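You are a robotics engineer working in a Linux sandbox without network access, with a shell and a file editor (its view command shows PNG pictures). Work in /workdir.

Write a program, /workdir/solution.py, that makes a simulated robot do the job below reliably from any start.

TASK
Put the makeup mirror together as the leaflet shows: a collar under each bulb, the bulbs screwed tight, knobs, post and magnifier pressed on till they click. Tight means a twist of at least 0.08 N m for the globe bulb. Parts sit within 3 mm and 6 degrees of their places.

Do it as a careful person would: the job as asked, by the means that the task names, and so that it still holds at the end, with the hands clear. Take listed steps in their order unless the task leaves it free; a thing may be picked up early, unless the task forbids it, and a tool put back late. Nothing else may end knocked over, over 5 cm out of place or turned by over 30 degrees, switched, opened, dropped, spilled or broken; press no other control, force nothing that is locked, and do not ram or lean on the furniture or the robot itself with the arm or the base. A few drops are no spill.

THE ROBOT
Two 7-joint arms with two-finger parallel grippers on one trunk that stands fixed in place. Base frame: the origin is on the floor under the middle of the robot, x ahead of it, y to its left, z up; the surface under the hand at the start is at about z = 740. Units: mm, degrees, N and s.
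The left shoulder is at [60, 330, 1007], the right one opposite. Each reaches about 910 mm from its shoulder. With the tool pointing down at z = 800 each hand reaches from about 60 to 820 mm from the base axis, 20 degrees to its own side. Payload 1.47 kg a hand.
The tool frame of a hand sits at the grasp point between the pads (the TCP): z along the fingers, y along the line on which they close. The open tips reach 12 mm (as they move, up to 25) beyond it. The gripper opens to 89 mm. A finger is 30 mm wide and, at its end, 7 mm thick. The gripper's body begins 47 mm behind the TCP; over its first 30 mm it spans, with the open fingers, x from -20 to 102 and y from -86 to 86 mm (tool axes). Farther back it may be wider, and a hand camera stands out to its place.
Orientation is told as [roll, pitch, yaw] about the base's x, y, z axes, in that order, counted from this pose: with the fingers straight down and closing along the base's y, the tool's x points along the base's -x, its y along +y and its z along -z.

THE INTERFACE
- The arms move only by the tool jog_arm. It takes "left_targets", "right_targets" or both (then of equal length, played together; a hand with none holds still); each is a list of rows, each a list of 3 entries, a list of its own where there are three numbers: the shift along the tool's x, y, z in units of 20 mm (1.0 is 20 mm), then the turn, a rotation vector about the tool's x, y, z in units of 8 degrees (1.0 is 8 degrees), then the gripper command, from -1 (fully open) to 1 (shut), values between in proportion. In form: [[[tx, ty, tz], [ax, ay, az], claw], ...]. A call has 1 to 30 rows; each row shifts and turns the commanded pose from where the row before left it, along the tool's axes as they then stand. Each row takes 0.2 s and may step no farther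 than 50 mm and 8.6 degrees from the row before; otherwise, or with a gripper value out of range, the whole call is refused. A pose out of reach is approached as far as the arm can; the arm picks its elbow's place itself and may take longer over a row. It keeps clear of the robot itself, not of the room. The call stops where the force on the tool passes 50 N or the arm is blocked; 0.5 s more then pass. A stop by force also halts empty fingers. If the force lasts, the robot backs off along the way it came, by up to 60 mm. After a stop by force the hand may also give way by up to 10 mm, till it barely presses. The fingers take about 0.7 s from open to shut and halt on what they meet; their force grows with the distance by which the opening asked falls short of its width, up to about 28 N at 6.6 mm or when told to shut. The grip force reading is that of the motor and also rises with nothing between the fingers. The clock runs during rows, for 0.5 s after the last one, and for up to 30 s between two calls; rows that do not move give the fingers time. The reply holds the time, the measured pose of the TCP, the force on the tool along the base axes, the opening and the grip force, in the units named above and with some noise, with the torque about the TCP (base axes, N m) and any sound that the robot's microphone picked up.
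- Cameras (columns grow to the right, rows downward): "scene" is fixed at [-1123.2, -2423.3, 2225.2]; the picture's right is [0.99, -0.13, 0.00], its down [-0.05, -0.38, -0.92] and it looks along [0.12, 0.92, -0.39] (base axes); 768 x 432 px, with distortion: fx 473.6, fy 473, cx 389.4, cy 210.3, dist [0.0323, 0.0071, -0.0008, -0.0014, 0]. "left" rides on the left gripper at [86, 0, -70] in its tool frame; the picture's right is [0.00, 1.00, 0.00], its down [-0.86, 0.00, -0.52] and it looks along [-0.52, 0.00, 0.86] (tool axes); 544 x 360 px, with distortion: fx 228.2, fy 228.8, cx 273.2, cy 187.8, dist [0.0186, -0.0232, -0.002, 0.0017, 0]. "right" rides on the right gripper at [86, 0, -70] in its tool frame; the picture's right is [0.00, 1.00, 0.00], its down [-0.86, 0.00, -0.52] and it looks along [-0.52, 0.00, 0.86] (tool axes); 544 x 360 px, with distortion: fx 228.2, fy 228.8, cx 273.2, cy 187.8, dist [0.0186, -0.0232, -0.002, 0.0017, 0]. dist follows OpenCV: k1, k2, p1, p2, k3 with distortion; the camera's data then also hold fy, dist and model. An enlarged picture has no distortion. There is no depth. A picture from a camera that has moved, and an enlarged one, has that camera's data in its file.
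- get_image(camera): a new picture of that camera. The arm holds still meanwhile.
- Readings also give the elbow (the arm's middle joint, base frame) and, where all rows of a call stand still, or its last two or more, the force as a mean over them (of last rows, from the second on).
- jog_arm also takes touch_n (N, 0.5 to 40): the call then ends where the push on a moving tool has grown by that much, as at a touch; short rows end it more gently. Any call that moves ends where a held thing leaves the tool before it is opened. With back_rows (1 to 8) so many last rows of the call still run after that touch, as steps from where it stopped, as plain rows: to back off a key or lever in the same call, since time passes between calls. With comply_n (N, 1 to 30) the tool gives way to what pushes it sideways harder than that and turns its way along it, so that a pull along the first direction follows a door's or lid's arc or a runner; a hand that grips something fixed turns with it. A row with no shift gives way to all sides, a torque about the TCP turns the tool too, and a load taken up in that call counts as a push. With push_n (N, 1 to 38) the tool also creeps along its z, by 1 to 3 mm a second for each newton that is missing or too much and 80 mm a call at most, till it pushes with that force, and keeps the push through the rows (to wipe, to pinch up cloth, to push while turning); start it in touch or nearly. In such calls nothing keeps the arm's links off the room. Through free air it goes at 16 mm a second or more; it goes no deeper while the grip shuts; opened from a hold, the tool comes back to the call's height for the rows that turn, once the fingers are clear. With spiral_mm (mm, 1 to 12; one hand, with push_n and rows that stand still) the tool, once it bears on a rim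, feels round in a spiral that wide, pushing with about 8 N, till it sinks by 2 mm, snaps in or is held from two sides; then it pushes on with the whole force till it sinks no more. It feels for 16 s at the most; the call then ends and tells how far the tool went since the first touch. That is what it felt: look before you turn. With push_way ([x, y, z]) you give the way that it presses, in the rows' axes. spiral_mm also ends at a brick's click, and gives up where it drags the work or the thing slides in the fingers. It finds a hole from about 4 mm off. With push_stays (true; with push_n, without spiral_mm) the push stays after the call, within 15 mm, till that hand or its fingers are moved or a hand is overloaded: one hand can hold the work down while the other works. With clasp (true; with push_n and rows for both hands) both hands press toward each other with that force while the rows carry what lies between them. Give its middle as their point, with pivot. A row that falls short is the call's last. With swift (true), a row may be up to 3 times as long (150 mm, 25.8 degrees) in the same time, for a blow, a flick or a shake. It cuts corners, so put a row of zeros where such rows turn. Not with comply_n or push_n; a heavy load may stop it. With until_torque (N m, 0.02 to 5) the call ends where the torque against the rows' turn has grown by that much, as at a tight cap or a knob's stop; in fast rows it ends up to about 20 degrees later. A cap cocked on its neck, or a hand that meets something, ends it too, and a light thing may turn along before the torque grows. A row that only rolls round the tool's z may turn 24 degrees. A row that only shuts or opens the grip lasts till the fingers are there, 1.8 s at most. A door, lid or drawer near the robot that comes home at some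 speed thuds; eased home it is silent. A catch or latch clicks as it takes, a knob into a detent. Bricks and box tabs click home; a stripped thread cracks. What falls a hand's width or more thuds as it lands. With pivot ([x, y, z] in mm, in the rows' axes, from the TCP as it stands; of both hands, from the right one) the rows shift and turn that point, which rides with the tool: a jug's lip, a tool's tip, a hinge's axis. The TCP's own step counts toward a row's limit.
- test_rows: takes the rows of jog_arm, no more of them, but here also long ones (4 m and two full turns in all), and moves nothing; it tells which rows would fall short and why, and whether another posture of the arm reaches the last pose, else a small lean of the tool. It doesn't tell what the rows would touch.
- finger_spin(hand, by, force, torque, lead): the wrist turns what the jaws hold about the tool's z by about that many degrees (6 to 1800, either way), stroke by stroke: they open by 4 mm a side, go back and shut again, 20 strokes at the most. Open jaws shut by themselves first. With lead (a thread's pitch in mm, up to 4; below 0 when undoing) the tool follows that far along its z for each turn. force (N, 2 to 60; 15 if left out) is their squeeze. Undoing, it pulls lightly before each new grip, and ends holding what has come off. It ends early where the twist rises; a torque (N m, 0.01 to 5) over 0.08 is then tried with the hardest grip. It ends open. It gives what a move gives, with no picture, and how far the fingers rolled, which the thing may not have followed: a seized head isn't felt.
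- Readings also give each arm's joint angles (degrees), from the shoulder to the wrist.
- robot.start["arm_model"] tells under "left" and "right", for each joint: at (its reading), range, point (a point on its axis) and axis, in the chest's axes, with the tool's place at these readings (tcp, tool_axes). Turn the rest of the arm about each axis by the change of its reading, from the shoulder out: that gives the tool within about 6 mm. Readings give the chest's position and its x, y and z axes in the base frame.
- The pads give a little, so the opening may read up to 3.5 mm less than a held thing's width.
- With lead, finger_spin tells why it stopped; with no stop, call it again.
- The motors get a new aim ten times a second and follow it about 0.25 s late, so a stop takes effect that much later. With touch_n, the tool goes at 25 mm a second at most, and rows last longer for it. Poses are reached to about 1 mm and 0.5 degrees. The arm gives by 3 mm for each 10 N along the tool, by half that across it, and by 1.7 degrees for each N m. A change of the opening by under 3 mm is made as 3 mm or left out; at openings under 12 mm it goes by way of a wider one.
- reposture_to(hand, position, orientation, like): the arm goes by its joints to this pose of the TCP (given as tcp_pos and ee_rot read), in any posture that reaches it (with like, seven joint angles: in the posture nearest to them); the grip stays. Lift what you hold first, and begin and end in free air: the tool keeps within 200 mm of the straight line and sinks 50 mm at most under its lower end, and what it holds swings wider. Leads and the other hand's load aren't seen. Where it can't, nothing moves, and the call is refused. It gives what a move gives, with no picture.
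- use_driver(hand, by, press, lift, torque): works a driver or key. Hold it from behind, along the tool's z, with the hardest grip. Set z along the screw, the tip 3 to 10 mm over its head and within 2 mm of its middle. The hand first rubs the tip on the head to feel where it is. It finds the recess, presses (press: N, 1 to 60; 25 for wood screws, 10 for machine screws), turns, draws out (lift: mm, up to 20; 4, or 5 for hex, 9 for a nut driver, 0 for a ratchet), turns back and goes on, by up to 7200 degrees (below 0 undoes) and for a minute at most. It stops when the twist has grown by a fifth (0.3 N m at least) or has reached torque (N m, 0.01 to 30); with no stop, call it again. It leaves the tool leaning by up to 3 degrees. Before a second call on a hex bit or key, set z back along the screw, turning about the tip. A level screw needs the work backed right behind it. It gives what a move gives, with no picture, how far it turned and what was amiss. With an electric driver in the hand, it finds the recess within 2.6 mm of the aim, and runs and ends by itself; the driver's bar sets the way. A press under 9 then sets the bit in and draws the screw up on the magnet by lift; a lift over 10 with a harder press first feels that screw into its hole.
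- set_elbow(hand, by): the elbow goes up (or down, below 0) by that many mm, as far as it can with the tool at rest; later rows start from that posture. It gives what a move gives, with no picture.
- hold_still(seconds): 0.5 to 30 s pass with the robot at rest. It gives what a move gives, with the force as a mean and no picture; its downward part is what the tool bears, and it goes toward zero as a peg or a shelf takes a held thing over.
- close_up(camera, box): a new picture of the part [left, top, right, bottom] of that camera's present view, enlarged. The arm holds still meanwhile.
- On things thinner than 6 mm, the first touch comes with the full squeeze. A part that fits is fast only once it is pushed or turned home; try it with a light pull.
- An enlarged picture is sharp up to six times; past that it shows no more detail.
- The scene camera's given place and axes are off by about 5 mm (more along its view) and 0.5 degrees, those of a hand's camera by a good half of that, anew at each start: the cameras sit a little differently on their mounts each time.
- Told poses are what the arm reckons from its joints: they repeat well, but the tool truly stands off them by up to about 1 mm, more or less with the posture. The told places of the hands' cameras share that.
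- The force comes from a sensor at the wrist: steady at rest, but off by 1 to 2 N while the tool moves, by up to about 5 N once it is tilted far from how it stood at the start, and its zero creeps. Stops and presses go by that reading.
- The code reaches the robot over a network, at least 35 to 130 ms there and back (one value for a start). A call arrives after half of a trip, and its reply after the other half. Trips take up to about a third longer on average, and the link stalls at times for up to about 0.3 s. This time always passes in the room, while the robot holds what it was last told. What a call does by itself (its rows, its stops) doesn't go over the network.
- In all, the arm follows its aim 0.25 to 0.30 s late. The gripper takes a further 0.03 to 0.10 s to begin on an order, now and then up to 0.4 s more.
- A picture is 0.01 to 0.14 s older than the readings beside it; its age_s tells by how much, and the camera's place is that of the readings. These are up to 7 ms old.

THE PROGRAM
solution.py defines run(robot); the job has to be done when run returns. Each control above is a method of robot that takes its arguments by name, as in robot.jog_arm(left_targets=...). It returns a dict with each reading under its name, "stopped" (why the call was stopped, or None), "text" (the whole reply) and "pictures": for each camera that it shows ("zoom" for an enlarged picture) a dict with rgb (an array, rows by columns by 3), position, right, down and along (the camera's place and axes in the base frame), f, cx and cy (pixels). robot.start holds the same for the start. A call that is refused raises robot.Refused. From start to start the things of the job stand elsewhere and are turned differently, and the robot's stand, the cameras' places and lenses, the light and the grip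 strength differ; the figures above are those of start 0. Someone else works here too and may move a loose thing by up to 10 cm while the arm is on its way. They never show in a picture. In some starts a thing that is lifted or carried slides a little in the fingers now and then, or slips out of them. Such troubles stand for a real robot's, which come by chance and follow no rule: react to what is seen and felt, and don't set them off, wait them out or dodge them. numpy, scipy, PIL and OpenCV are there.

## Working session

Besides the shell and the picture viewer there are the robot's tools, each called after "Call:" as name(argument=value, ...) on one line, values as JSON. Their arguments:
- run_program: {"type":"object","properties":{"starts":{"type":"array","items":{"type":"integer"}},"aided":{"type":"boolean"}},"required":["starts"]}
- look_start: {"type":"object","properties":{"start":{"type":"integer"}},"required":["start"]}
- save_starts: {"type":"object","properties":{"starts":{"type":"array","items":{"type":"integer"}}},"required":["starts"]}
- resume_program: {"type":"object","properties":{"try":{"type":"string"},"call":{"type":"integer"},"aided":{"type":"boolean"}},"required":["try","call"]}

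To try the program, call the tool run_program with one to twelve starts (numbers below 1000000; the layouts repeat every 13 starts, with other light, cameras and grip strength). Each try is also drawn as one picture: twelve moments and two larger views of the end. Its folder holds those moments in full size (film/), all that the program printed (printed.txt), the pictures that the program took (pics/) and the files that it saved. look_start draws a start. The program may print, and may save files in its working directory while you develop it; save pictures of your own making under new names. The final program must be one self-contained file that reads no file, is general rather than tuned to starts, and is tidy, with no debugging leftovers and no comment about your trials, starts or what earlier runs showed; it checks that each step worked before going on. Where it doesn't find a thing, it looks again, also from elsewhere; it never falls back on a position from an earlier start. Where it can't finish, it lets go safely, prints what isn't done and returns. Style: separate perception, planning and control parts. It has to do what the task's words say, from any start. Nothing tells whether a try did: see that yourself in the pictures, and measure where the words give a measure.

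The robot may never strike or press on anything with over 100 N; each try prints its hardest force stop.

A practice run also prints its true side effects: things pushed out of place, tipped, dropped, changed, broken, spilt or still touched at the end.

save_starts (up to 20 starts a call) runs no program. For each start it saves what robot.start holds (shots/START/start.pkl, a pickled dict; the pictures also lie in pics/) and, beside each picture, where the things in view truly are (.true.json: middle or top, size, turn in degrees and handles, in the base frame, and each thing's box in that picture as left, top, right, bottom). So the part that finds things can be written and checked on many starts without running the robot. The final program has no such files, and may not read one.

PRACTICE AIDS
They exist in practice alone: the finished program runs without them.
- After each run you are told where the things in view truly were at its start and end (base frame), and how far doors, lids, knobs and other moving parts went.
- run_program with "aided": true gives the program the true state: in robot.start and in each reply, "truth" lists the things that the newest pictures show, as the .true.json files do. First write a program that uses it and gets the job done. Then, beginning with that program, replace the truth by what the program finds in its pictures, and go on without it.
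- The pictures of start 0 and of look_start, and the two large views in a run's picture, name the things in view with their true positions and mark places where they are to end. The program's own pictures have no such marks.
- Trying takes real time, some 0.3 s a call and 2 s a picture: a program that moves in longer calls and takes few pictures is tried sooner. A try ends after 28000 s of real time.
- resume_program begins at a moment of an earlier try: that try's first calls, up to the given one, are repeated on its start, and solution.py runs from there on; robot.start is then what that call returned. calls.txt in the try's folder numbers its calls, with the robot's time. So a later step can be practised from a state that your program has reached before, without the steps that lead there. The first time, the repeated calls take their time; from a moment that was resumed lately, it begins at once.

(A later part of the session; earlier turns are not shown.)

```bash
cd /workdir; cat dev/src/22_survey.py dev/src/24_scene.py
```

```text
ROOM = (-50, -880), (1020, 800)     # the corners of what is mapped


class Grid:
    """Square cells over the robot's surroundings; rows run along x, columns along y."""

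    def __init__(self, cell, low, high):
        self.cell, self.low = cell, np.array(low, np.float32)
        self.shape = tuple(round(size / cell) for size in high - self.low)

    @cached_property
    def xy(self):
        return np.stack(np.indices(self.shape), -1).astype(np.float32) * self.cell + self.low

    def at(self, z):
        return np.dstack([self.xy, np.broadcast_to(z, self.shape)])

    def index(self, points):
        cells = np.clip(np.round((points[..., :2] - self.low) / self.cell), 0, np.array(self.shape) - 1).astype(int)
        return cells[..., 0], cells[..., 1]

    def disc(self, radius):
        reach = int(radius / self.cell)
        return (np.hypot(*np.ogrid[-reach:reach + 1, -reach:reach + 1]) <= radius / self.cell + 0.2).astype(np.uint8)

    def opened(self, mask, radius):
        return cv2.morphologyEx(mask.astype(np.uint8), cv2.MORPH_OPEN, self.disc(radius)) > 0

    def match(self, signal, pattern, size, headings, z):
        """The pose at which a pattern (a function of points in its own frame) agrees best with the signal."""
        reach = int(size / 2 / self.cell)
        offsets = np.dstack([*np.mgrid[-reach:reach + 1, -reach:reach + 1] * self.cell, np.zeros((2 * reach + 1,) * 2)])
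        best = Fit(None, -np.inf)
        for heading in headings:
            kernel = pattern(offsets @ turn(UP, heading)).astype(np.float32)
            scores = cv2.filter2D(signal.astype(np.float32), -1, kernel / np.abs(kernel).sum(),
                                  borderType=cv2.BORDER_CONSTANT)
            if scores.max() > best.score:
                best = Fit(Pose([*self.xy.reshape(-1, 2)[scores.argmax()], z], turn(UP, heading)), scores.max())
        return best


def patch_pattern(box, rim, hole=None):
    """+1 on a box (but for its hole) and -1 on a rim round it."""
    def pattern(points):
        inside = box.covers(points) & np.logical_not(hole and hole.covers(points))
        return np.where(inside, 1, -1) * box.covers(points, rim)
    return pattern


class Survey:
    """Wide views of the table, sorted by colour."""
    grid = Grid(2.5, (180, -880), (1020, 800))

    def __init__(self, views):
        self.views = views
        self.colours = {}
        for hand in HANDS:
            own = [v for v in views if v.hand == hand]
            if own:
                self.colours.update(zip(own, self.sort_colours(np.array([v.rgb for v in own], np.float32))))

    @staticmethod
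    def sort_colours(pictures):
        """Masks of wood, pink, gold and dark for the pictures of one camera, measured against its own grey.

        Grey is the least red of the colours that fill much of the pictures.
        """
        r, g, b = np.moveaxis(np.log(ndimage.gaussian_filter(pictures, (0, 1, 1, 0)) + 8), -1, 0)
        red, yellow = r - g, g - b
        lit = (g > np.median(g) - 0.4) & (np.maximum(r, b) < 5.55)
        neutral = lit & (np.digitize(red, np.percentile(red[lit], [10, 30])) == 1)
        for _ in range(6):
            red, yellow = red - red[neutral].mean(), yellow - yellow[neutral].mean()
            neutral = lit & (np.hypot(red, yellow) < 0.07)
        dark = np.clip(2 * (np.median(g[neutral]) - g) - 0.6, 0, 1)
        masks = dict(wood=(red > 0.05) & (yellow > 0.3 * red) & (yellow < 0.3) & (dark < 1),
                     pink=(red > 0.06) & (yellow < 0.15 * red) & (dark < 0.5),
                     gold=(yellow > 0.3) & (red > -0.02), dark=dark * (yellow < 0.1))
        return [{name: mask[i].astype(np.float32) for name, mask in masks.items()} for i in range(len(pictures))]

    def share(self, colour, z):
        """For each cell at height z: the share of the views on it that show this colour; NaN if there is none."""
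        points = self.grid.at(z)
        total, count = np.zeros((2, *self.grid.shape))
        for view in self.views:
            pixels = view.project(points)
            seen = view.open_at(pixels)
            total += seen * sample(self.colours[view][colour], pixels)
            count += seen
        return total / np.where(count > 0, count, np.nan)

    def find(self, colour, box, z, headings, rim, hole=None, where=True, sign=1):
        """The pose of a flat thing of one colour (with sign -1: of any other colour)."""
        signal = np.nan_to_num(sign * (2 * self.share(colour, z) * where - 1))
        size = np.linalg.norm((box.high - box.low)[:2] + 2 * rim)
        return self.grid.match(signal, patch_pattern(box, rim, hole), size, headings, z)

    def roundness(self, z, radius, where, ball):
        """For the cells at height z: how well the views show the outline of a ball, or a level disc, there."""
        centres = self.grid.at(z)[where]
        total, count = np.zeros((2, len(centres)))
        a = np.linspace(0, 2 * np.pi, 16, endpoint=False)[:, None]
        for view in self.views:
            seen = view.open_at(view.project(centres))
            middle = centres[seen, None]
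            facing = unit(middle - view.camera.p) if ball else UP
            side = unit(np.cross(facing, [1., 0., 0.]))
            pixels = view.project(middle + radius * (np.cos(a) * side + np.sin(a) * np.cross(facing, side)))
            total[seen] += saturate(view.edge_strength(pixels, unit(pixels - view.project(middle)))).mean(1)
            count[seen] += 1
        result = np.zeros(self.grid.shape)
        result[where] = total / (count + 0.3)
        return result

    def blobs(self, colour, z, radius, where):
        """For the cells at height z: how much more of a colour lies within the radius than just beyond it."""
        share = np.nan_to_num(self.share(colour, z) * where).astype(np.float32)
        inner, outer = (cv2.filter2D(share, -1, d / d.sum()) for d in map(self.grid.disc, (radius, radius + 8)))
        return (inner - 0.7 * outer) * where

    def peaks(self, scores, least, most):
        """The places of the best local maxima, best first."""
        top = (scores == ndimage.maximum_filter(scores, footprint=self.grid.disc(18))) & (scores > least)
        return self.grid.xy[top][np.argsort(-scores[top])[:most]]

    def candidates(self, kind, floor, where):
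        """Where parts of this kind may lie, the likeliest place first."""
        if kind is BULBS:
            scores = np.max([self.roundness(floor + h, 20, where, True) for h in (20, 27, 41)], 0)
        elif kind is MAGNIFIERS:
            scores = np.max([self.roundness(floor + h, 24.5, where, False) for h in (20, 25)], 0)
        elif kind is KNOBS:
            scores = self.roundness(floor + 16, 11.5, where, False) + self.blobs('dark', floor + 12, 12, where)
        else:
            scores = np.max([self.blobs('gold', floor + h, kind.width / 2, where) for _, h in kind.rests], 0)
        return self.peaks(scores, 0.05, len(kind.seats) + 8)

    def showing(self, point):
        """The views that show a point, the steepest first."""
        around = point + 22 * np.array([(0, 0, 0), (1, 0, 0), (-1, 0, 0), (0, 1, 0), (0, -1, 0)])
        shown = {view: view.open_at(view.project(around)).sum() for view in self.views}
        return sorted((view for view in self.views if shown[view] > 1),
                      key=lambda view: angle(view.camera.p - point, UP) - 20 * shown[view])


class Scene:
    """What is known of the table: the room, the mirror, its seats and the parts."""
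    GRID = Grid(2.5, *ROOM)
    COARSE = (3, 2, 1.5, 1, .6, .6)
    FOUND, SURE = 0.4, 0.5     # the least score at which a fit is believed: from near by, and from afar
    WALL_Z, CLUTTER_Z, SIDE_Z = 3000., 1010., 800.

    def __init__(self):
        self.mat = self.table = self.open = self.mirror = self.tray = self.holder = self.survey = None
        self.things, self.seats = [], []
        for kind in LEAFLET_ORDER:
            for at in np.array(kind.seats, float):
                below = [seat for seat in self.seats if (seat.at[:2] == at[:2]).all()]
                self.seats.append(Seat(kind, at, *below))
        self.wall = Pose([0, 465, 0], turn(UP, -90))     # its x axis points into the room
        x, y = np.moveaxis(self.GRID.xy, -1, 0)
        self.room = np.select([y > 450, x > 760], [self.WALL_Z, self.CLUTTER_Z], 850.).astype(np.float32)

    def update(self, survey, look_closer):
        """Take in a new survey; False if it doesn't show the mirror. `look_closer` gives close views of a point."""
        self.survey = survey
        if self.mat is None:
            self.map_room()
        if not self.find_mirror(survey):
            return False
        self.find_stands()
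        self.find_things(look_closer)
        self.survey = None
        return True

    def find_mirror(self, survey):
        """Move the mirror to where a survey shows it; False if it doesn't."""
        rough = survey.find('pink', FRAME, FACE_Z, range(0, 360, 3), 15, GLASS)
        outline = Group([(FRAME, (0, 0, 0))] + self.landmarks())
        fit = fit_contour(survey.views, outline, rough.pose, (6, 6, .7), .7, self.COARSE, spacing=1.5, spin=4)
        note('find_mirror', rough.score, fit.score, fit.pose.p)  # DBG
        if rough.score < 0.2 or fit.score < 0.15:
            return False
        self.shift_mirror(fit.pose)
        return True

    def refined(self, shape, fit):
        return fit_contour(self.survey.views, shape, fit.pose, (6, 6, .1), .01, self.COARSE, spacing=1, spin=4).pose

    def map_room(self):
        """Find the mat, the table's edges, the wall at its left one and the tall things behind the mat."""
        survey, grid = self.survey, self.survey.grid
        self.mat = self.refined(MAT, survey.find('wood', MAT, MAT_Z, range(-130, -49, 2), 25, sign=-1))
        local = self.mat.inverse()(grid.at(0))
        wood = grid.opened(survey.share('wood', TABLE_Z) > 0.3, 12)
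        top = local[wood]
        self.table = Box(np.percentile(top, 0.1, axis=0), np.percentile(top, 99.9, axis=0))
        self.wall = self.mat @ Pose([self.table.low[0], 0, 0])
        hidden = (local[..., 1] > MAT.high[1]) & ~wood
        tall = ndimage.binary_dilation(grid.opened(hidden, 45), iterations=10, mask=hidden)
        self.open = self.table.covers(local, 5) & ~tall
        cells = self.GRID.at(0)
        along = self.mat.inverse()(cells)[..., 0]
        self.room = np.select([along < self.table.low[0] + 15, tall[grid.index(cells)], along > self.table.high[0]],
                              [self.WALL_Z, self.CLUTTER_Z, self.SIDE_Z], TABLE_Z).astype(np.float32)

    def find_stands(self):
        """Find the bulbs' tray and the post's holder."""
        survey, cells = self.survey, self.survey.grid.at(0)
        free = self.open & ~FRAME.covers(self.mirror.inverse()(cells), 2)
        self.tray = self.refined(TRAY, survey.find('dark', TRAY, TRAY_Z, range(0, 180, 3), 12, where=free))
        free &= ~TRAY.covers(self.tray.inverse()(cells), 15) & MAT.covers(self.mat.inverse()(cells), 60)
        spots = [np.r_[xy, HOLDER_Z] for xy in survey.peaks(survey.blobs('dark', HOLDER_Z, 22, free), 0.01, 8)]
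        fits = [locate(HOLDER, [Pose(spot, self.mat.R)], survey.showing(spot), 20, (3, 3, .1), .01, 2)
                for spot in spots if survey.showing(spot)]
        self.holder = max(fits, key=lambda fit: fit.evidence, default=Fit(None, 0)).pose
        note('holder', [(round(float(f.score), 2), f.points, f.pose.p[:2].round()) for f in fits])  # DBG

    def find_things(self, look_closer):
        """Keep the parts that are fast in the mirror or still in their places, and search for the others."""
        for thing in list(self.things):
            seat = self.seat_of(thing)
            if not (seat and seat.done) or (thing.kind is COLLARS and not self.covered(seat)):
                views, screens = self.survey.showing(thing.waist), self.screens(thing.waist, thing)
                fit = fit_contour(views, thing.kind.shape, thing.pose, 1, 3, (1, .6, .4), screens, 1.2)
                if fit.score < (0.3 if seat else self.FOUND):
                    note('forget', thing.kind.name, thing.pose.p, fit.score)  # DBG
                    self.forget(thing)
        for kind in COLLARS, POSTS, BULBS, MAGNIFIERS, KNOBS:
            if self.missing(kind):
                self.search(kind, look_closer)

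    def search(self, kind, look_closer):
        """Go through the places where a missing part may lie, with a closer look at the doubtful ones."""
        survey, looks = self.survey, self.missing(kind) + 3
        for xy in survey.candidates(kind, self.floor(survey.grid.at(0)), self.vacant(kind)):
            views = survey.showing(np.r_[xy, FACE_Z])[:5]
            if views and self.wanted(kind, xy):
                fit = self.recognise(kind, xy, views)
                found = fit.score > self.SURE and len(views) > 1
                note('cand', kind.name, xy, len(views), fit.score, fit.pose.p, angle(fit.pose.axis, UP))  # DBG
                if not found and looks and (close := look_closer(np.r_[xy, FACE_Z - 10])):
                    fit, looks = self.recognise(kind, xy, close + views[:2]), looks - 1
                    found = fit.score > self.FOUND + 0.05
                    note('cand close', kind.name, xy, len(views), fit.score, fit.pose.p, angle(fit.pose.axis, UP))  # DBG
                if found and self.wanted(kind, fit.pose([0, 0, kind.waist])):
                    self.add(Thing(kind, fit.pose))

    def wanted(self, kind, xy):
        return self.missing(kind) and self.vacant(kind)[self.survey.grid.index(xy)]

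    def recognise(self, kind, xy, views, known=None):
        """Fit a part of this kind near a place, in whichever way it rests there."""
        floor = self.floor(np.array([[*xy, 0]]))[0]
        screens = self.screens(np.r_[xy, floor], known)
        ways = [[resting(kind, np.r_[xy, floor + height], leaning(tilt, heading))
                 for heading in range(0, 360 if tilt else 1, 15)] for tilt, height in kind.rests + kind.perches]
        ways += [[self.place(seat).shifted(kind.holds * share * UP) for share in (0, 1)] for seat in self.seats
                 if seat.kind is kind and np.linalg.norm(self.place(seat).p[:2] - xy) < 20]
        fit = max((locate(kind.shape, guesses, views, 0.35 * kind.width, (5, 5, 3), 10, screens=screens, few=3)
                   for guesses in ways), key=lambda f: f.evidence)
        if known:
            same = locate(kind.shape, [known.pose], views, 6, (3, 3, 1), 5, screens=screens)
            fit = same if same.evidence > 0.9 * fit.evidence else fit
        return self.rested(kind, fit, views, screens)

    def rested(self, kind, fit, views, screens):
        """A fit that is near to a way of resting on the flat is held to that, if the views agree."""
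        waist, axis = fit.pose([0, 0, kind.waist]), fit.pose.axis
        (floor, under_foot), ray = self.floor(np.array([waist, fit.pose.p])), views[0].camera.p - waist
        for tilt, height in kind.rests:
            propped = 0 < tilt < 90 and floor != under_foot
            if abs(angle(axis, UP) - tilt) < 10 and abs(floor + height - waist[2]) < 4 and not propped:
                pose = resting(kind, waist + ray * (floor + height - waist[2]) / ray[2],
                               leaning(tilt, math.degrees(math.atan2(axis[1], axis[0]))))
                flat = fit_contour(views, kind.shape, pose, (2, 2, .15), 2 if tilt else .1, NARROWING[2:], screens, 1.2)
                if flat.score > fit.score - 0.08 or waist[2] < floor + height - 0.5:
                    return replace(flat, score=max(flat.score, fit.score))
        return fit

    def marks_in_sight(self, seat, view, held):
        """The landmarks nearest to a seat that a view would show: (shape, offset from the seat, share in sight)."""
        marks = []
        for shape, at in sorted(self.landmarks(), key=lambda mark: np.linalg.norm(np.subtract(mark[1], seat.at)))[:5]:
            pose = self.mirror @ Pose(at)
            share = Outline(view, shape, pose, 2, self.beside([pose.p]) + held).share
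            marks += [(shape, np.subtract(at, seat.at), share)] if share > 0.45 else []
        return marks[:3]

    def beside(self, spots):
        """The parts and fittings that stand near these spots, but on none of them."""
        return [(shape, pose) for shape, pose in self.solids() if isinstance(shape, Turned) and
                4 < np.linalg.norm((pose.p - spots)[:, :2], axis=1).min() < 130]

    def sight(self, seat, marks, views, held):
        """The exact place of a seat, from close views of these landmarks; the mirror is moved to agree."""
        place, group = self.place(seat), Group([mark[:2] for mark in marks])
        screens = self.beside([place(at) for _, at, _ in marks]) + held
        fit = fit_contour(views, group, place, (3, 3, .6), .3, NARROWING, screens, 1.2, 1.5)
        for i in range(len(views)):
            other = locate(group, [place], views[i:] + views[:i], 9, (3, 3, .6), .3, 1.5, screens)
            fit = max(fit, other, key=lambda f: f.evidence)
        nearest = fit_contour(views[:1], Group([marks[0][:2]]), fit.pose, (1, 1, .05), .05, (.6, .4, .3, .3), screens)
        note('  sight', [round(m[2], 2) for m in marks], fit.score, fit.pose.p - place.p, 'own', nearest.score, nearest.pose.p - fit.pose.p, nearest.pose.p)  # DBG
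        if min(fit.score, nearest.score) < self.FOUND:
            return None
        spin = Rotation.from_matrix(fit.pose.R @ place.R.T).as_rotvec()[2]
        self.shift_mirror(self.mirror.turned(about(2, spin), place.p).shifted((nearest.pose.p - place.p) * [1, 1, 0]))
        return nearest.pose

    def seated(self, seat, place, view):
        """Fit the part that should stand in a seat, at any height at which it may do so."""
        screens = self.screens(place.p, seat.thing)
        fits = [fit_contour([view], seat.kind.shape, place.shifted(height * place.axis), (.5, .5, 3), 3,
                            (1.5, 1, .6, .4, .3), screens, 1.2) for height in np.arange(0, seat.kind.holds + 2, 2.5)]
        return max(fits, key=lambda fit: fit.evidence)

    def vacant(self, kind):
        """The cells where a part of this kind that isn't known yet may lie."""
        free, xy = self.open.copy(), self.survey.grid.xy
        bases = [seat.below.thing for seat in self.seats if seat.kind is kind and seat.below]
        spots = [(thing.waist, 0.55 * thing.kind.width + 4) for thing in self.things if thing not in bases]
        if kind is KNOBS:
            spots += [(self.mirror(at), 15) for at in SOCKETS + [POST_HOLE]]
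            spots += [(self.holder.p, 24)] if self.holder else []
        for point, radius in spots:
            free &= np.linalg.norm(xy - point[:2], axis=-1) > radius
        return free

    def add(self, thing):
        """Take a part into the scene; if it stands in a seat, say so."""
        self.things.append(thing)
        for seat in self.seats:
            if seat.kind is thing.kind and not seat.thing and self.stands_in(thing, seat):
                seat.thing = thing

    def stands_in(self, thing, seat):
        local = self.place(seat).inverse() @ thing.pose
        return (math.hypot(*local.p[:2]) < 3 and -4 < local.p[2] < thing.kind.holds + 4 and
                angle(local.axis, UP) < (15 if thing.kind is BULBS else 8))

    def forget(self, thing):
        self.things.remove(thing)
        seat = self.seat_of(thing)
        if seat:
            seat.thing, seat.done = None, False

    def missing(self, kind):
        return len(kind.seats) - sum(thing.kind is kind for thing in self.things)

    def loose(self, kind):
        return [thing for thing in self.things if thing.kind is kind and not self.seat_of(thing)]

    def covered(self, seat):
        return any(other.below is seat and other.thing for other in self.seats)

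    def seat_of(self, thing):
        return next((seat for seat in self.seats if seat.thing is thing), None)

    def place(self, seat):
        return self.mirror @ Pose(seat.at)

    def shift_mirror(self, mirror):
        for seat in self.seats:
            if seat.thing:
                seat.thing.pose = mirror @ self.mirror.inverse() @ seat.thing.pose
        self.mirror = mirror

    def landmarks(self):
        """The uppermost shape at each station of the mirror, with its offset in the mirror's frame."""
        marks = {tuple(at[:2]): (shape, np.array(at)) for shape, at in FITTINGS + [(HOLE, POST_HOLE)]}
        for seat in self.seats:
            if seat.done:
                marks[tuple(seat.at[:2])] = (seat.kind.shape, seat.at)
        return list(marks.values())

    def furniture(self):
        return [(box, pose) for box, pose in ((MAT, self.mat), (TRAY, self.tray), (FRAME, self.mirror)) if pose]

    def floor(self, points):
        """The height of what a part would rest on at these points."""
        z = np.full(points.shape[:-1], TABLE_Z)
        for box, pose in self.furniture():
            z[box.covers(pose.inverse()(points))] = pose.p[2]
        if self.holder:
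            z[np.linalg.norm((points - self.holder.p)[..., :2], axis=-1) < 7] = HOLDER_Z - 10
        return z

    def solids(self, without=None):
        """Everything that stands on the table, as (shape, pose)."""
        solids = self.furniture() + [(t.kind.shape, t.pose) for t in self.things if t is not without]
        solids += [(HOLDER, self.holder)] if self.holder else []
        return solids + [(shape, self.mirror @ Pose(at)) for shape, at in FITTINGS if self.mirror]

    def screens(self, point, without=None):
        """What may hide a thing at this point from a camera."""
        return [(shape, pose) for shape, pose in self.solids(without) if shape is not MAT and
                (shape.covers(pose.inverse()(point), 60) if isinstance(shape, Box) else
                 np.linalg.norm(pose.p - point) < 100)]
```

```bash
cd /workdir; cat dev/src/30_kinematics.py dev/src/32_space.py dev/src/34_planner.py
```

```text
# ------------------------------------------------------------------ planning

class Kinematics:
    """Closed-form kinematics of one arm; its joints turn about z, y, z, y, z, y, z in turn."""
    LAST_JOINT = np.radians(np.arange(-168, 169, 8.))

    def __init__(self, model, chest):
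        R, shift, points, axes = np.eye(3), np.zeros(3), [], []
        for point, axis, reading in zip(np.array(model['point']), np.array(model['axis']), model['at']):
            points.append(R @ point + shift)
            axes.append(R @ axis)
            undo = turn(axis, -reading)
            shift, R = shift + R @ (point - undo @ point), R @ undo
        flat = np.array([1., 0., 1.])
        self.shoulder = points[1] + chest
        self.upper, self.fore = (points[3] - points[1]) * flat, (points[5] - points[3]) * flat
        self.spine = [(0, 65, 0), (0, -20, 0)] + [self.fore * [1, 0, share] for share in (0, 0.5, 1)]
        self.hand = (R @ model['tcp'] + shift - points[5]) * flat
        self.flange = np.round(R @ np.array(model['tool_axes']).T)
        self.sign = np.round(np.sum(axes, 1))
        self.low, self.high = np.array(model['range'], float).T

    def forward(self, joints):
        """The tool's pose, and points along the elbow's housing and the forearm, the last one at the wrist."""
        a = np.moveaxis(np.radians(joints * self.sign), -1, 0)
        upper = about(2, a[0]) @ about(1, a[1]) @ about(2, a[2])
        fore = upper @ about(1, a[3])
        hand = fore @ about(2, a[4]) @ about(1, a[5])
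        links = Pose(self.shoulder + upper @ self.upper, fore)(self.spine)
        return Pose(links[..., -1, :] + hand @ self.hand, hand @ about(2, a[6]) @ self.flange), links

    def postures(self, tools):
        """The joint angles for an array of tool poses, indexed (pose, choice); NaN where there are none."""
        hand = (tools.R @ self.flange.T)[:, None] @ about(2, -self.LAST_JOINT)
        reach = tools.p[:, None] - hand @ self.hand - self.shoulder
        upper, fore = np.linalg.norm(self.upper), np.linalg.norm(self.fore)
        straight = math.atan2(*self.upper[::2]) - math.atan2(*self.fore[::2])
        joints = []
        with np.errstate(invalid='ignore'):
            a4 = straight + np.arccos(((reach * reach).sum(-1) - upper ** 2 - fore ** 2) / (2 * upper * fore))
            in_fore, in_hand = about(1, -a4) @ self.upper + self.fore, rotate(back(hand), reach)
            bend = np.arccos(in_fore[..., 2] / np.hypot(in_hand[..., 0], in_hand[..., 2]))
            for side in (1, -1):
                a6 = side * bend - np.arctan2(in_hand[..., 0], in_hand[..., 2])
                R = hand @ about(1, -a6)
                d = rotate(back(R), reach) * np.sign(in_fore[..., :1])
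                a5 = np.arctan2(-d[..., 1], d[..., 0])
                R = R @ about(2, -a5) @ about(1, -a4)
                s = np.where(R[..., 2, 0] > 0, -1, 1)
                a1, a3 = np.arctan2(s * R[..., 1, 2], s * R[..., 0, 2]), np.arctan2(s * R[..., 2, 1], -s * R[..., 2, 0])
                a2, a7 = s * np.arccos(np.clip(R[..., 2, 2], -1, 1)), np.broadcast_to(self.LAST_JOINT, a1.shape)
                joints.append(np.stack([a1, a2, a3, a4, a5, a6, a7], -1))
        return (np.degrees(np.concatenate(joints, 1)) * self.sign + 180) % 360 - 180

    def strain(self, joints):
        """How awkward postures are: near a limit, twisted or stretched. Infinite where they can't be used."""
        room = np.minimum(joints - self.low, self.high - joints)
        cost = (np.maximum(0, 22 - room) ** 2).sum(-1) / 150 + (np.maximum(0, 62 - joints[..., 3]) / 12) ** 2
        cost += ((joints[..., [0, 2, 4]] / [140, 60, 80]) ** 2).sum(-1)
        return np.where((room.min(-1) > 5) & (joints[..., 3] > 38), cost, np.inf)


class Space:
    """The heights of all that stands round the robot, widened by several margins."""
    GRID = Grid(1., *ROOM)
    MARGINS = {6: 0., 3: 0.5, 1: 1.6, 0: 5.}     # what it costs if the fingers keep no more than this to the side
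    BODY, LINK, WALL = 9, 70, 84                 # the least room: round the hand, under the arm, from arm to wall

    def __init__(self, scene, shoulders, without=None):
        self.heights = cv2.resize(scene.room, self.GRID.shape[::-1], interpolation=cv2.INTER_NEAREST)
        for shoulder in shoulders:
            self.add(Box([-65, -65, 0], [65, 65, 40]), Pose(shoulder))
        for shape, pose in scene.solids(without):
            self.add(shape, pose)
        self.widened = {m: cv2.dilate(self.heights, self.GRID.disc(m)) for m in (*self.MARGINS, self.BODY)}
        lower = np.minimum(self.heights, scene.CLUTTER_Z)
        self.widened[self.LINK] = cv2.dilate(lower, np.ones((2 * self.LINK + 31,) * 2, np.uint8))
        self.from_wall = scene.wall.inverse()

    def add(self, shape, pose):
        if isinstance(shape, Box):
            top = pose(shape.skin(1e4))
            corners = cv2.convexHull(np.stack(self.GRID.index(top)[::-1], -1).astype(np.int32))
            covered = cv2.fillConvexPoly(np.zeros_like(self.heights), corners, float(pose.p[2] + shape.high[2]))
            np.maximum(self.heights, covered, out=self.heights)
        else:
            skin = pose(shape.skin(0.7))
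            np.maximum.at(self.heights, self.GRID.index(skin), skin[:, 2])

    def clearance(self, poses, points, margin):
        """How far the points, carried to each of the poses, stay above whatever lies within the margin of them."""
        frames = np.dstack([poses.R, poses.p - [*self.GRID.low, 0]]).astype(np.float32)
        points = np.c_[points, np.ones(len(points))].T.astype(np.float32)
        gaps = np.zeros(len(frames))
        for batch in batches(len(frames), 200):
            x, y, z = np.ascontiguousarray(frames[batch].swapaxes(0, 1)) @ points
            below = cv2.remap(self.widened[margin], y, x, cv2.INTER_NEAREST, borderMode=cv2.BORDER_REPLICATE)
            gaps[batch] = (z - below).min(1)
        return gaps

    def hand_cost(self, tools, opening):
        """The risk of having the hand at each of these poses; infinite where it would touch something."""
        corners, fingers, rest = hand_points(round(opening))
        cost = np.full(len(tools.p), np.inf)
        fit = np.flatnonzero(self.clearance(tools, corners, 0) > 0.8)
        fit = fit[self.clearance(tools[fit], rest, self.BODY) > 5]
        for margin, risk in reversed(self.MARGINS.items()):
            fit = fit[self.clearance(tools[fit], fingers, margin) > 0.8]
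            cost[fit] = risk
        return cost

    def links_room(self, links):
        """The room that the elbow, forearm and wrist have to spare at these points: below, and toward the wall."""
        below = (links[..., 2] - self.widened[self.LINK][self.GRID.index(links)]).min(-1) - self.LINK
        return np.stack([below, self.from_wall(links)[..., 0].min(-1) - self.WALL], -1)

    def links_cost(self, links):
        """The risk of resting the arm at these points, which must leave some room for coming and going."""
        below, beside = self.links_room(links).T
        cost = np.maximum(0, 1 - below / 40) + np.maximum(0, 2 - beside / 22) ** 2
        return np.where((below > 0) & (beside > 12), cost, np.inf)
SPINS = np.arange(0, 360, 15)
HOVER = 55.
FORWARD = turn(UP, 180) @ TOOL_DOWN
PARKING = {'left': Pose([270, 260, 1080], FORWARD), 'right': Pose([270, -300, 1080], FORWARD)}


@dataclass
class Move:
    """A pose for a hand to work at, and the posture in which the arm hovers over it."""
    hand: str
    tool: Pose
    joints: np.ndarray
    opening: float
    cost: float


@dataclass
class Ratings:
    """The cost of each (place, grip, spin) for one hand."""
    hand: str
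    tools: Pose
    cost: np.ndarray
    joints: np.ndarray
    openings: np.ndarray

    def move(self, index):
        return Move(self.hand, self.tools[index], self.joints[index], self.openings[index], self.cost[index])

    def best(self, place, grip):
        return self.move((place, grip, self.cost[place, grip].argmin()))


@dataclass
class Leg:
    """One carry: which thing is taken how, and where it is put."""
    cost: float = np.inf
    thing: Thing = None
    grip: Pose = None
    take: Move = None
    goal: Pose = None
    put: Move = None
    final: bool = False

    def __lt__(self, other):
        return self.cost < other.cost


@dataclass
class Offer:
    """The grips at which one hand can have one thing, what each costs, and how the thing is taken."""
    thing: Thing
    hand: str
    grips: Pose
    costs: np.ndarray
    takes: Ratings = None

    def leg(self, places, puts, chosen=slice(None), onward=0.):
        """The cheapest carry to one of the places, which `puts` rates for the chosen grips."""
        totals = puts.cost.min(-1) + self.costs[chosen] + onward
        place, column = np.unravel_index(totals.argmin(), totals.shape)
        grip = np.arange(len(self.costs))[chosen][column]
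        return Leg(totals.min(), self.thing, self.grips[grip], self.takes and self.takes.best(0, grip), places[place],
                   puts.best(place, column))


def pitched(pitch, skew=0):
    """How a part is turned in the hand: upright at pitch 0, its foot toward the camera above 0."""
    return turn([0, 1, 0], pitch) @ turn([1, 0, 0], 180 + skew)


@lru_cache(maxsize=None)
def grips_of(kind):
    """The poses in the hand at which a part may be held by its waist, and the risk of each."""
    tip = tip_depth(kind.width)
    patch = np.array([(x, 0, z) for x in (-3, 0, 3) for z in np.linspace(-5, 5, 11)])
    asides = {BULBS: (0, -5, 5), POSTS: (0, -1.5, 1.5, -3, 3, -6, 6, -9, 9, -12.5, 12.5)}.get(kind, (0, -9, 9))
    grips, risks = [], []
    for pitch in range(-120, 121, 10):
        skews = (0, -20, 20, -35, 35) if kind is BULBS and abs(pitch) > 30 else (0,)
        for skew, (rank, depth), aside in product(skews, enumerate(kind.depths), asides):
            waist = Pose([aside, 0, tip - depth], pitched(pitch, skew))
            contact = waist(patch)
            cover = np.mean((contact[:, 2] < tip) & (np.abs(contact[:, 0]) < 15))
            hidden = kind in (BULBS, POSTS) and pitch < -5
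            if cover > 0.45:
                grips.append(waist @ Pose([0, 0, -kind.waist]))
                risks.append(2.5 * (1 - cover) + 0.25 * rank + 0.04 * abs(aside) + abs(skew) / 15 + hidden)
    return Pose.stack(grips), np.array(risks)


@lru_cache(maxsize=None)
def end_grips_of(kind):
    """The same for a lying part that is taken by its two ends."""
    tip, centred = tip_depth(kind.shape.high), Pose(-kind.shape.middle)
    choices = list(product((-90, 90), enumerate(kind.depths[:2]), (0, -4, 4, -8, 8, -11, 11)))
    grips = [Pose([aside, 0, tip - depth], pitched(0, skew)) @ centred for skew, (_, depth), aside in choices]
    return Pose.stack(grips), np.array([2 + 0.5 * rank + 0.08 * abs(aside) for _, (rank, _), aside in choices])


def span(kind, grip):
    """How far a part that is held at this grip keeps the fingers apart."""
    return kind.shape.high if abs(grip.axis[1]) > 0.9 else kind.width


def levelled(pose):
    """The same place and axis, spun so that the y axis is level."""
    side = np.cross(UP, pose.axis)
    side = unit(side if np.linalg.norm(side) > 0.05 else np.cross(pose.axis, [1., 0., 0.]))
    return Pose(pose.p, np.c_[np.cross(side, pose.axis), side, pose.axis])


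def approach(tools):
    """The steepest way along which open fingers pass a part on both sides."""
    closing = tools.R[..., 1]
    return unit(UP - closing * closing[..., 2:])


def aligned(tool, grip, goal):
    """The pose nearest to `tool` that brings a part held at `grip` to the goal."""
    part = tool @ grip
    return tool.turned(swing(part.axis, goal.axis), part.p).shifted(goal.p - part.p)


class Planner:
    """Chooses hands, grips, postures and ways."""
    RESTAGING = 3.

    def __init__(self, scene, kinematics):
        self.scene, self.kinematics = scene, kinematics
        self.failures = []

    def space(self, without=None):
        return Space(self.scene, [k.shoulder for k in self.kinematics.values()], without)

    def postures(self, space, hand, tools, lift=0.):
        """For each tool pose the least cost of the arm, there and lifted, and the lifted posture."""
        kinematics = self.kinematics[hand]
        joints = kinematics.postures(tools)
        cost = kinematics.strain(joints)
        links = kinematics.forward(joints[np.isfinite(cost)])[1]
        apart = np.linalg.norm((links[:, -1] - PARKING[HANDS[hand == 'left']].p) * [1, 1, 0.3], axis=-1)
        cost[np.isfinite(cost)] += np.where(apart > 230, space.links_cost(links), np.inf)
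        if lift:
            joints = kinematics.postures(tools.shifted(lift * UP))
            cost = np.maximum(cost, kinematics.strain(joints))
        best = np.arange(len(cost)), cost.argmin(1)
        return cost[best], joints[best]

    def rate(self, space, hand, places, grips, width, slacks=((14, 0.), (7, 0.8))):
        """Rate the hand holding a part at each place, with each grip and at each spin about the part's axis."""
        frames = Pose.stack([levelled(place) for place in places])[:, None, None] @ Pose.spins(SPINS)
        tools = frames @ grips.inverse()[None, :, None]
        tilt = np.degrees(np.arccos(np.clip(-tools.R[..., 2, 2], -1, 1)))
        roll = np.degrees(np.arcsin(np.abs(np.clip(tools.R[..., 2, 1], -1, 1))))
        reach = np.linalg.norm(tools.p - 247 * tools.axis - self.kinematics[hand].shoulder, axis=-1)
        cost = np.where((tilt < 68) & (roll < 32) & (reach < 725), (tilt / 35) ** 2 + (roll / 14) ** 2, np.inf)
        joints, openings = np.zeros(cost.shape + (7,)), np.zeros(cost.shape)
        live = np.isfinite(cost)
        cost[live] += 0.4 * space.hand_cost(tools[live], width)
        live = np.isfinite(cost)
        risks = np.array([space.hand_cost(tools[live], width + slack) + extra for slack, extra in slacks])
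        cost[live] += risks.min(0)
        openings[live] = width + np.array(slacks)[risks.argmin(0), 0]
        live = np.isfinite(cost) & (roll > 6)
        cost[live] += space.hand_cost(tools[live].shifted(20 * approach(tools[live])), width + slacks[-1][0])
        live = np.argwhere(np.isfinite(cost))
        for batch in batches(len(live), 400):
            some = tuple(live[batch].T)
            strain, joints[some] = self.postures(space, hand, tools[some], HOVER)
            cost[some] += 0.5 * strain
        for failed_hand, failed in self.failures:
            distance, turned = tools.gap(failed)
            cost += 2.5 * ((distance < 40) & (turned < 25) & (failed_hand == hand))
        return Ratings(hand, tools, cost, joints, openings)

    def rate_seat(self, space, hand, kind, seat, grips):
        """Rate putting a part in its seat, which the fingers need not follow quite to the end."""
        ratings = self.rate(space, hand, [seat.shifted(kind.holds * UP), seat], grips, kind.width)
        ratings.cost[0] += 0.6
        return ratings

    def carry(self, kind, seat, things):
        """The best first leg of bringing one of these things to a seat."""
        offers = []
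        for thing in things:
            space, lying = self.space(without=thing), kind in (KNOBS, POSTS) and angle(thing.pose.axis, UP) > 60
            for hand, (grips, risks) in product(HANDS, [grips_of(kind)] + lying * [end_grips_of(kind)]):
                takes = self.rate(space, hand, [thing.pose], grips, span(kind, grips[0]))
                offers.append(Offer(thing, hand, grips, takes.cost[0].min(-1) + risks, takes))
        return self.choose(kind, seat, offers)

    def carry_on(self, thing, hand, grip, seat):
        """The best place for a thing that is held already."""
        return self.choose(thing.kind, seat, [Offer(thing, hand, Pose.stack([grip]), np.zeros(1))])

    def choose(self, kind, seat, offers):
        """Go straight to the seat if that is easy; else weigh it against setting the thing down on the way."""
        space, grips, best = self.space(), grips_of(kind)[0], Leg()
        ends = {hand: self.rate_seat(space, hand, kind, seat, grips) for hand in HANDS}
        for offer in offers:
            usual = offer.grips is grips
            puts = ends[offer.hand] if usual else self.rate_seat(space, offer.hand, kind, seat, offer.grips)
            best = min(best, replace(offer.leg([seat, seat], puts), final=True))
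        offers = sorted((offer for offer in offers if np.isfinite(offer.costs.min())), key=lambda o: o.costs.min())
        to_go = {hand: puts.cost.min((0, 2)) for hand, puts in ends.items()}
        for rank, rest in enumerate(kind.rests):
            places, toll = self.rest_places(space, kind, *rest), self.RESTAGING + 2 * rank
            if not offers or not places or best.cost < offers[0].costs.min() + toll + 2.5:
                break
            onward = toll + np.min([self.retake_costs(space, hand, kind, places, to_go[hand]) for hand in HANDS], 0)
            for offer in offers[:2]:
                few = self.few(space, kind, places[0], offer.grips, offer.costs)
                puts = self.rate(space, offer.hand, places, offer.grips[few], span(kind, offer.grips[0]))
                best = min(best, offer.leg(places, puts, few, onward[:, None]))
            for hand in HANDS if best.cost > 4 * self.RESTAGING and rest != kind.rests[-1] else ():
                puts = self.rate(space, hand, [places[onward.argmin()]], grips, kind.width)
                to_go[hand] = np.minimum(to_go[hand], puts.cost.min((0, 2)) + onward.min())
        return best

    def retake_costs(self, space, hand, kind, places, to_go):
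        """What it costs to take a part from each place and finish, given what finishing costs with each grip."""
        grips, risks = grips_of(kind)
        few = self.few(space, kind, places[0], grips, to_go + risks)
        return (self.rate(space, hand, places, grips[few], kind.width).cost.min(-1) + (to_go + risks)[few]).min(1)

    def set_down(self, thing, hand, grip):
        """The easiest place on the table for a thing that is held."""
        space, best = self.space(), Leg()
        places = [place for rest in thing.kind.rests for place in self.rest_places(space, thing.kind, *rest)]
        if places:
            puts = self.rate(space, hand, places, Pose.stack([grip]), span(thing.kind, grip))
            i = puts.cost.min(-1).argmin()
            best = Leg(puts.cost.min(), thing, grip, None, places[i], puts.best(i, 0))
        return best

    @staticmethod
    def few(space, kind, place, grips, costs):
        """Of the grips that leave the hand room at a resting place, the cheapest one of each of a few pitches."""
        order = np.argsort(costs)[:np.isfinite(costs).sum()]
        room = [space.hand_cost(levelled(place) @ Pose(R=turn(UP, spin)) @ grips[order].inverse(), span(kind, grips[0]))
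                for spin in (0, 90, 180, 270)]
        order = np.r_[order[np.isfinite(room).any(0)], costs.argmin()]
        first = np.unique(np.round(grips.axis[order], 2) + 0., axis=0, return_index=True)[1]
        return order[np.sort(first)[:7]]

    def rest_places(self, space, kind, tilt, height):
        """Poses on free, flat table at which a part can be set down and taken again."""
        xy = np.mgrid[300:720:20, -400:400:20].reshape(2, -1).T
        spots = np.c_[xy, self.scene.floor(np.c_[xy, np.zeros(len(xy))])]
        disc = np.array([r * leaning(90, a) for r in (0, 15, 30, 45, 60) for a in range(0, 360, 20)])
        around = spots[:, None] + disc
        free = (np.abs(space.widened[6][space.GRID.index(around)] - spots[:, 2:]) < 1).all(1) & (spots[:, 2] <= MAT_Z)
        free &= self.scene.table.covers(self.scene.mat.inverse()(around)).all(1)
        chosen = []
        for spot in sorted(spots[free], key=lambda s: math.hypot(s[0] - 420, s[1])):
            if len(chosen) < 8 and all(np.linalg.norm(spot - other) > 70 for other in chosen):
                chosen.append(spot)
        return [resting(kind, spot + height * UP, leaning(tilt, heading))
                for spot in chosen for heading in range(0, 360 if tilt else 1, 30)]

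    def press(self, thing):
        """How to press on the top of a part with the tips of the shut fingers."""
        pitches = np.arange(-30, 31, 10)
        tips = Pose.stack([Pose([15 * np.sign(pitch), 0, tip_depth(0)], pitched(pitch)) for pitch in pitches])
        top, space = thing.pose @ Pose([0, 0, thing.kind.shape.high]), self.space(without=thing)
        moves = []
        for hand in HANDS:
            ratings = self.rate(space, hand, [top.shifted(4 * UP)], tips, 0, slacks=((0, 0.),))
            ratings.cost += np.abs(pitches)[:, None] / 8
            moves += [ratings.best(0, i) for i in range(len(pitches))]
        move = min(moves, key=lambda m: m.cost)
        return replace(move, tool=move.tool.shifted(-4 * UP))

    def screw(self, bulb, seat):
        """Where to grip a bulb, were it seated, for clockwise strokes; and how long a stroke is."""
        waist = [0, 0, tip_depth(BULBS.width) - BULBS.depths[0]]
        grips = Pose.stack([Pose(waist, pitched(pitch)) @ Pose([0, 0, -BULBS.waist]) for pitch in range(-40, 41, 10)])
        space, best, stroke = self.space(without=bulb), Move(None, None, None, 0, np.inf), 0
        for hand in HANDS:
            ratings = self.rate(space, hand, [seat], grips, BULBS.width, slacks=((12, 0.),))
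            cost, joints = ratings.cost[0], ratings.joints[0, ..., 3:]
            smooth = np.abs(np.roll(joints, 1, 1) - joints).max(-1) < 60
            for steps in 11, 8, 6, 4, 2:
                passed = np.array([np.roll(cost, i, 1) for i in range(steps + 1)])
                totals = (passed.mean(0) + passed.max(0)) / 2 + 8 / steps
                totals[~np.all([np.roll(smooth, i, 1) for i in range(steps)], 0)] = np.inf
                grip, spin = np.unravel_index(totals.argmin(), totals.shape)
                if totals[grip, spin] < best.cost:
                    best = replace(ratings.move((0, grip, spin)), cost=totals[grip, spin])
                    stroke = steps * SPINS[1]
        return best, stroke

    def look(self, hand, mount, eye, target):
        """A pose at which the hand's camera is at `eye` and looks at the target."""
        headings, tools = np.array([0, -30, 30, -60, 60, -90, 90]), []
        for heading in headings:
            R = turn(UP, heading) @ FORWARD
            R = swing(R @ mount.axis, np.subtract(target, eye)) @ R
            tools.append(Pose(eye - R @ mount.p, R))
        tools, space = Pose.stack(tools), self.space()
        cost, joints = self.postures(space, hand, tools)
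        cost += np.abs(headings) / 15 + space.hand_cost(tools, OPEN)
        return Move(hand, tools[cost.argmin()], joints[cost.argmin()], OPEN, cost.min())

    def reach(self, hand, tool):
        """The move that brings the open hand to a pose in free air."""
        tools, space = Pose.stack([tool]), self.space()
        cost, joints = self.postures(space, hand, tools)
        return Move(hand, tool, joints[0], OPEN, cost[0] + space.hand_cost(tools, OPEN)[0])

    def sidesteps(self, tool, body):
        """A pose, and free ones near it from which the camera looks past the fingers differently."""
        way = unit(np.cross(tool.R[:, 1], UP))
        steps = [tool.shifted(far * way + high * UP) for far, high in ((30, 5), (50, 20), (0, 40), (-30, 20))]
        room = self.space().clearance(Pose.stack(steps), body, Space.BODY)
        return [tool] + [step for step, gap in zip(steps, room) if gap > 8]

    def waypoints(self, space, hand, start, end):
        """Postures in free air that may help on the way between two postures."""
        kinematics, stops = self.kinematics[hand], []
        for joints in start, end, (start + end) / 2:
            tool = kinematics.forward(joints)[0]
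            inward = unit((kinematics.shoulder - tool.p) * [1, 1, 0])
            upright = swing(tool.axis, -UP) @ tool.R
            tools = [tool.shifted(rise * UP + back_off * inward) for rise, back_off in ((60, 0), (120, 50), (200, 130))]
            tools += [Pose(tools[-1].p, upright), Pose([430, 0.45 * kinematics.shoulder[1], 990], upright)]
            for options in kinematics.postures(Pose.stack(tools)):
                change = np.abs(options - joints).sum(1) / 30 + kinematics.strain(options)
                stops += [options[np.nanargmin(change)]] if np.isfinite(change).any() else []
        homes = Pose.stack([Pose([x, kinematics.shoulder[1] * share, 1020], FORWARD)
                            for x, share in ((450, 0.4), (350, 0.7))])
        return stops + [joints for cost, joints in zip(*self.postures(space, hand, homes)) if np.isfinite(cost)]

    def routes(self, hand, start, end, body):
        """Free ways between two postures, shortest first, as the postures to pass; `body` outlines the hand."""
        kinematics, space = self.kinematics[hand], self.space()
        stops = [start, end] + self.waypoints(space, hand, start, end)
        lengths = np.abs(np.array(stops)[:, None] - stops).max(-1) + 30

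        @lru_cache(maxsize=None)
        def free(a, b):
            steps = int(lengths[a, b] / 2)
            tools, links = kinematics.forward(np.linspace(stops[a], stops[b], steps))
            room = np.minimum(np.c_[space.clearance(tools, body, space.BODY) - 18, space.links_room(links)], 0)
            bearable = np.minimum(room[0] * (a == 0), room[-1] * (b == 1)) - 2
            stray = np.linalg.norm(tools.p - np.linspace(tools.p[0], tools.p[-1], steps), axis=1)
            dip = tools.p[[0, -1], 2].min() - tools.p[:, 2].min()
            return (room >= bearable).all() and stray.max() < 170 and dip < 40

        ways = [(0, *via, 1) for count in range(4) for via in permutations(range(2, len(stops)), count)]
        for way in sorted(ways, key=lambda w: lengths[w[:-1], w[1:]].sum()):
            if all(free(a, b) for a, b in zip(way, way[1:])):
                yield [stops[i] for i in way[1:-1]]
```

```bash
cd /workdir; cat dev/src/40_arm.py
```

```text
# ------------------------------------------------------------------- control

class Trouble(Exception):
    """A step that didn't turn out as planned."""


class Refusal(Trouble):
    """A call that the robot didn't accept."""


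def expect(condition, complaint):
    if not condition:
        raise Trouble(complaint)


class Body:
    """The robot, its latest readings and the number of clicks that it has heard."""

    def __init__(self, robot):
        self.robot, self.readings, self.clicks = robot, robot.start, 0

    def call(self, control, **arguments):
        try:
            reply = getattr(self.robot, control)(**arguments)
        except self.robot.Refused as refusal:
            raise Refusal(refusal) from refusal
        if 'left_tcp_pos' in reply:
            self.readings = reply
        heard = ' '.join(line for line in reply['text'].splitlines() if line.startswith('heard'))
        self.clicks += 'snap' in heard or 'click' in heard
        if heard: note('  HEARD', heard)  # DBG
        if reply.get('stopped') and not any(w in reply['stopped'] for w in ('changed by as much', 'torque grew')): note('  STOPPED', control, reply['stopped'][:200])  # DBG
        self.calls = getattr(self, 'calls', 0) + 1  # DBG
        if 'truth' in reply: self.truth = reply['truth']  # DBG
        return reply


@dataclass
class Load:
    """A part in the hand, where it sits there, and how it was taken."""
    thing: Thing
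    grip: Pose
    take: Move


class Arm:
    """One arm with its gripper."""

    def __init__(self, body, hand, planner):
        self.body, self.hand, self.planner = body, hand, planner
        self.claw, self.load = -1., None

    def reading(self, name):
        return np.array(self.body.readings[f'{self.hand}_{name}'], float)

    @property
    def tool(self):
        turned = Rotation.from_euler('xyz', self.reading('ee_rot'), degrees=True)
        return Pose(self.reading('tcp_pos'), turned.as_matrix() @ TOOL_DOWN)

    @property
    def opening(self):
        return float(self.reading('gripper_width'))

    @property
    def part(self):
        return self.tool @ self.load.grip

    def held(self, tool):
        """What the hand holds, as a list of (shape, pose), with the hand at this pose."""
        return [(self.load.thing.kind.shape, tool @ self.load.grip)] if self.load else []

    def send(self, rows, **options):
        """Play rows; tells why they were stopped, if they were."""
        for i in range(0, len(rows), 30):
            stopped = self.body.call('jog_arm', **{f'{self.hand}_targets': rows[i:i + 30]}, **options)['stopped']
            if stopped:
                return stopped
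        return None

    def stay(self, rows, **options):
        return self.send([[[0, 0, 0], [0, 0, 0], self.claw]] * rows, **options)

    def jog(self, *path, step=20., **options):
        """Go in straight lines through these poses."""
        rows, here = [], self.tool
        for pose in path:
            way = here.inverse() @ pose
            spin = Rotation.from_matrix(way.R).as_rotvec(degrees=True)
            count = max(1, math.ceil(np.linalg.norm(way.p) / step), math.ceil(np.linalg.norm(spin) / 8.3))
            for i in range(count):
                shift = Rotation.from_rotvec(-spin * i / count, degrees=True).apply(way.p / count)
                rows.append([(shift / 20).tolist(), (spin / count / 8).tolist(), self.claw])
            here = pose
        return self.send(rows, **options)

    def set_opening(self, opening):
        claw = float(np.clip(1 - 2 * opening / OPEN, -1, 1))
        if claw != self.claw:
            self.claw = claw
            self.stay(1)

    def settle(self, tool, tolerance, point=(0, 0, 20)):
        """Correct the pose till a point of the hand is within the tolerance of where it should be."""
        for _ in range(3):
            error = np.linalg.norm((self.tool(point) - tool(point)) * [1, 1, 0.5])
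            if error < tolerance and self.tool.gap(tool)[1] < 1:
                return
            expect(error < 6 and not self.jog(tool), 'the hand does not get to its place')

    def feel(self, *path, force=3., step=1.5):
        """Go slowly through these poses; True if a touch ends that early."""
        return bool(self.jog(*path, step=step, touch_n=force))

    def lower(self, *path):
        """Go through these poses, where nothing should be in the way."""
        for _ in range(3):
            if not self.feel(*path, force=4.5, step=4.):
                return
            path = [pose for pose in path[:-1] if pose.p[2] < self.tool.p[2]] + [path[-1]]
        raise Trouble('something is in the way')

    def push(self, force, way, idle):
        """Press along a direction while giving way sideways; `idle` is the force that is read in free air."""
        way = unit(way)
        self.stay(6, push_n=float(np.clip(force - idle @ way, 1, 38)), push_way=(self.tool.R.T @ way).tolist(),
                  comply_n=float(2 + np.linalg.norm(np.cross(idle, way))))
        note('  push', force, self.tool.p, self.reading('ee_rot'), 'F', self.reading('contact_force'), 'idle', idle)  # DBG

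    def rise(self, height=HOVER):
        self.jog(self.tool.shifted(height * UP))

    @contextmanager
    def retreating(self, opening=None):
        """Whatever happens in the block, the hand rises after it, having first opened if that is asked."""
        level = self.tool.p[2]
        try:
            yield
        finally:
            if opening:
                self.set_opening(opening)
            self.rise(level - self.tool.p[2])

    def outline(self):
        """Points on the hand and on what it holds."""
        points = list(hand_points(round(self.opening)))
        if self.load:
            points.append(self.load.grip(self.load.thing.kind.shape.skin(5)))
        return np.vstack(points)

    def reposture(self, tool, joints, halvings=4):
        """Move by the joints, in shorter steps where the robot refuses a long one; False if that doesn't help."""
        angles = Rotation.from_matrix(tool.R @ TOOL_DOWN).as_euler('xyz', degrees=True)
        try:
            reply = self.body.call('reposture_to', hand=self.hand, position=tool.p.tolist(),
                                   orientation=angles.tolist(), like=joints.tolist())
        except Refusal:
            note('  REFUSED', halvings, tool.p, self.reading('joint angles'), joints)  # DBG
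            middle = (self.reading('joint angles') + joints) / 2
            return (halvings > 0 and self.reposture(self.pose_at(middle), middle, halvings - 1) and
                    self.reposture(tool, joints, halvings - 1))
        expect(not reply['stopped'], 'the arm was stopped on its way')
        return True

    def pose_at(self, joints):
        return self.planner.kinematics[self.hand].forward(joints)[0]

    def travel(self, tool, joints):
        """Go to a pose and posture by a free way."""
        for attempt in range(8):
            routes = self.planner.routes(self.hand, self.reading('joint angles'), joints, self.outline())
            via = next(islice(routes, attempt, None), None)
            expect(via is not None, 'there is no free way')
            if all(self.reposture(self.pose_at(stop), stop) for stop in via) and self.reposture(tool, joints):
                self.body.call('hold_still', seconds=0.5)
                note('  travel', self.hand, len(via), tool.p, 'err', self.tool.gap(tool)[0], np.abs(self.reading('joint angles') - joints).max(), joints.round())  # DBG
                return
        raise Trouble('the arm finds no way')


class Eye:
    """The camera on one hand."""
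    FINGER_BOXES = ([130, 215, 250, 295], [297, 215, 417, 295])

    def __init__(self, arm):
        self.arm = arm
        if 'arm_model' not in arm.body.robot.start: arm.body.robot.start.setdefault('pictures', {})[arm.hand] = self.take('get_image')  # DBG
        picture = arm.body.robot.start['pictures'][arm.hand]
        self.told = self.mount = arm.tool.inverse() @ camera_pose(picture)
        self.lens, self.certainty = self.view(picture), 0.

    def take(self, control, **arguments):
        pictures = self.arm.body.call(control, camera=self.arm.hand, **arguments)['pictures']
        return pictures['zoom' if arguments else self.arm.hand]

    def view(self, picture):
        return View(picture, self.told, self.mount, self.arm.opening, self.arm.hand)

    def outlook(self, tool):
        """A view that tells what a picture would show with the hand at this pose."""
        return self.lens.placed(tool, self.mount, self.arm.opening)

    def calibrate(self):
        """Measure how the camera sits on the hand, unless that is known well. The fingers must be wide open."""
        if self.certainty < 0.6:
            fit = find_mount([self.view(self.take('close_up', box=box)) for box in self.FINGER_BOXES])
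            note('calibrate', self.arm.hand, fit.score, fit.pose.p)  # DBG
            if fit.score > max(self.certainty, 0.3):
                self.mount, self.certainty = fit.pose, fit.score

    def zoom(self, point, radius):
        """An enlarged view of what lies within the radius of a point."""
        outlook = self.outlook(self.arm.tool)
        size = np.array([outlook.width, outlook.height])
        pixel = outlook.project(point)
        half = np.clip(radius * outlook.scale(point), 30, 170) * size / size[1]
        middle = np.clip(pixel, half, size - half)
        return self.view(self.take('close_up', box=np.r_[middle - half, middle + half].round().astype(int).tolist()))
```

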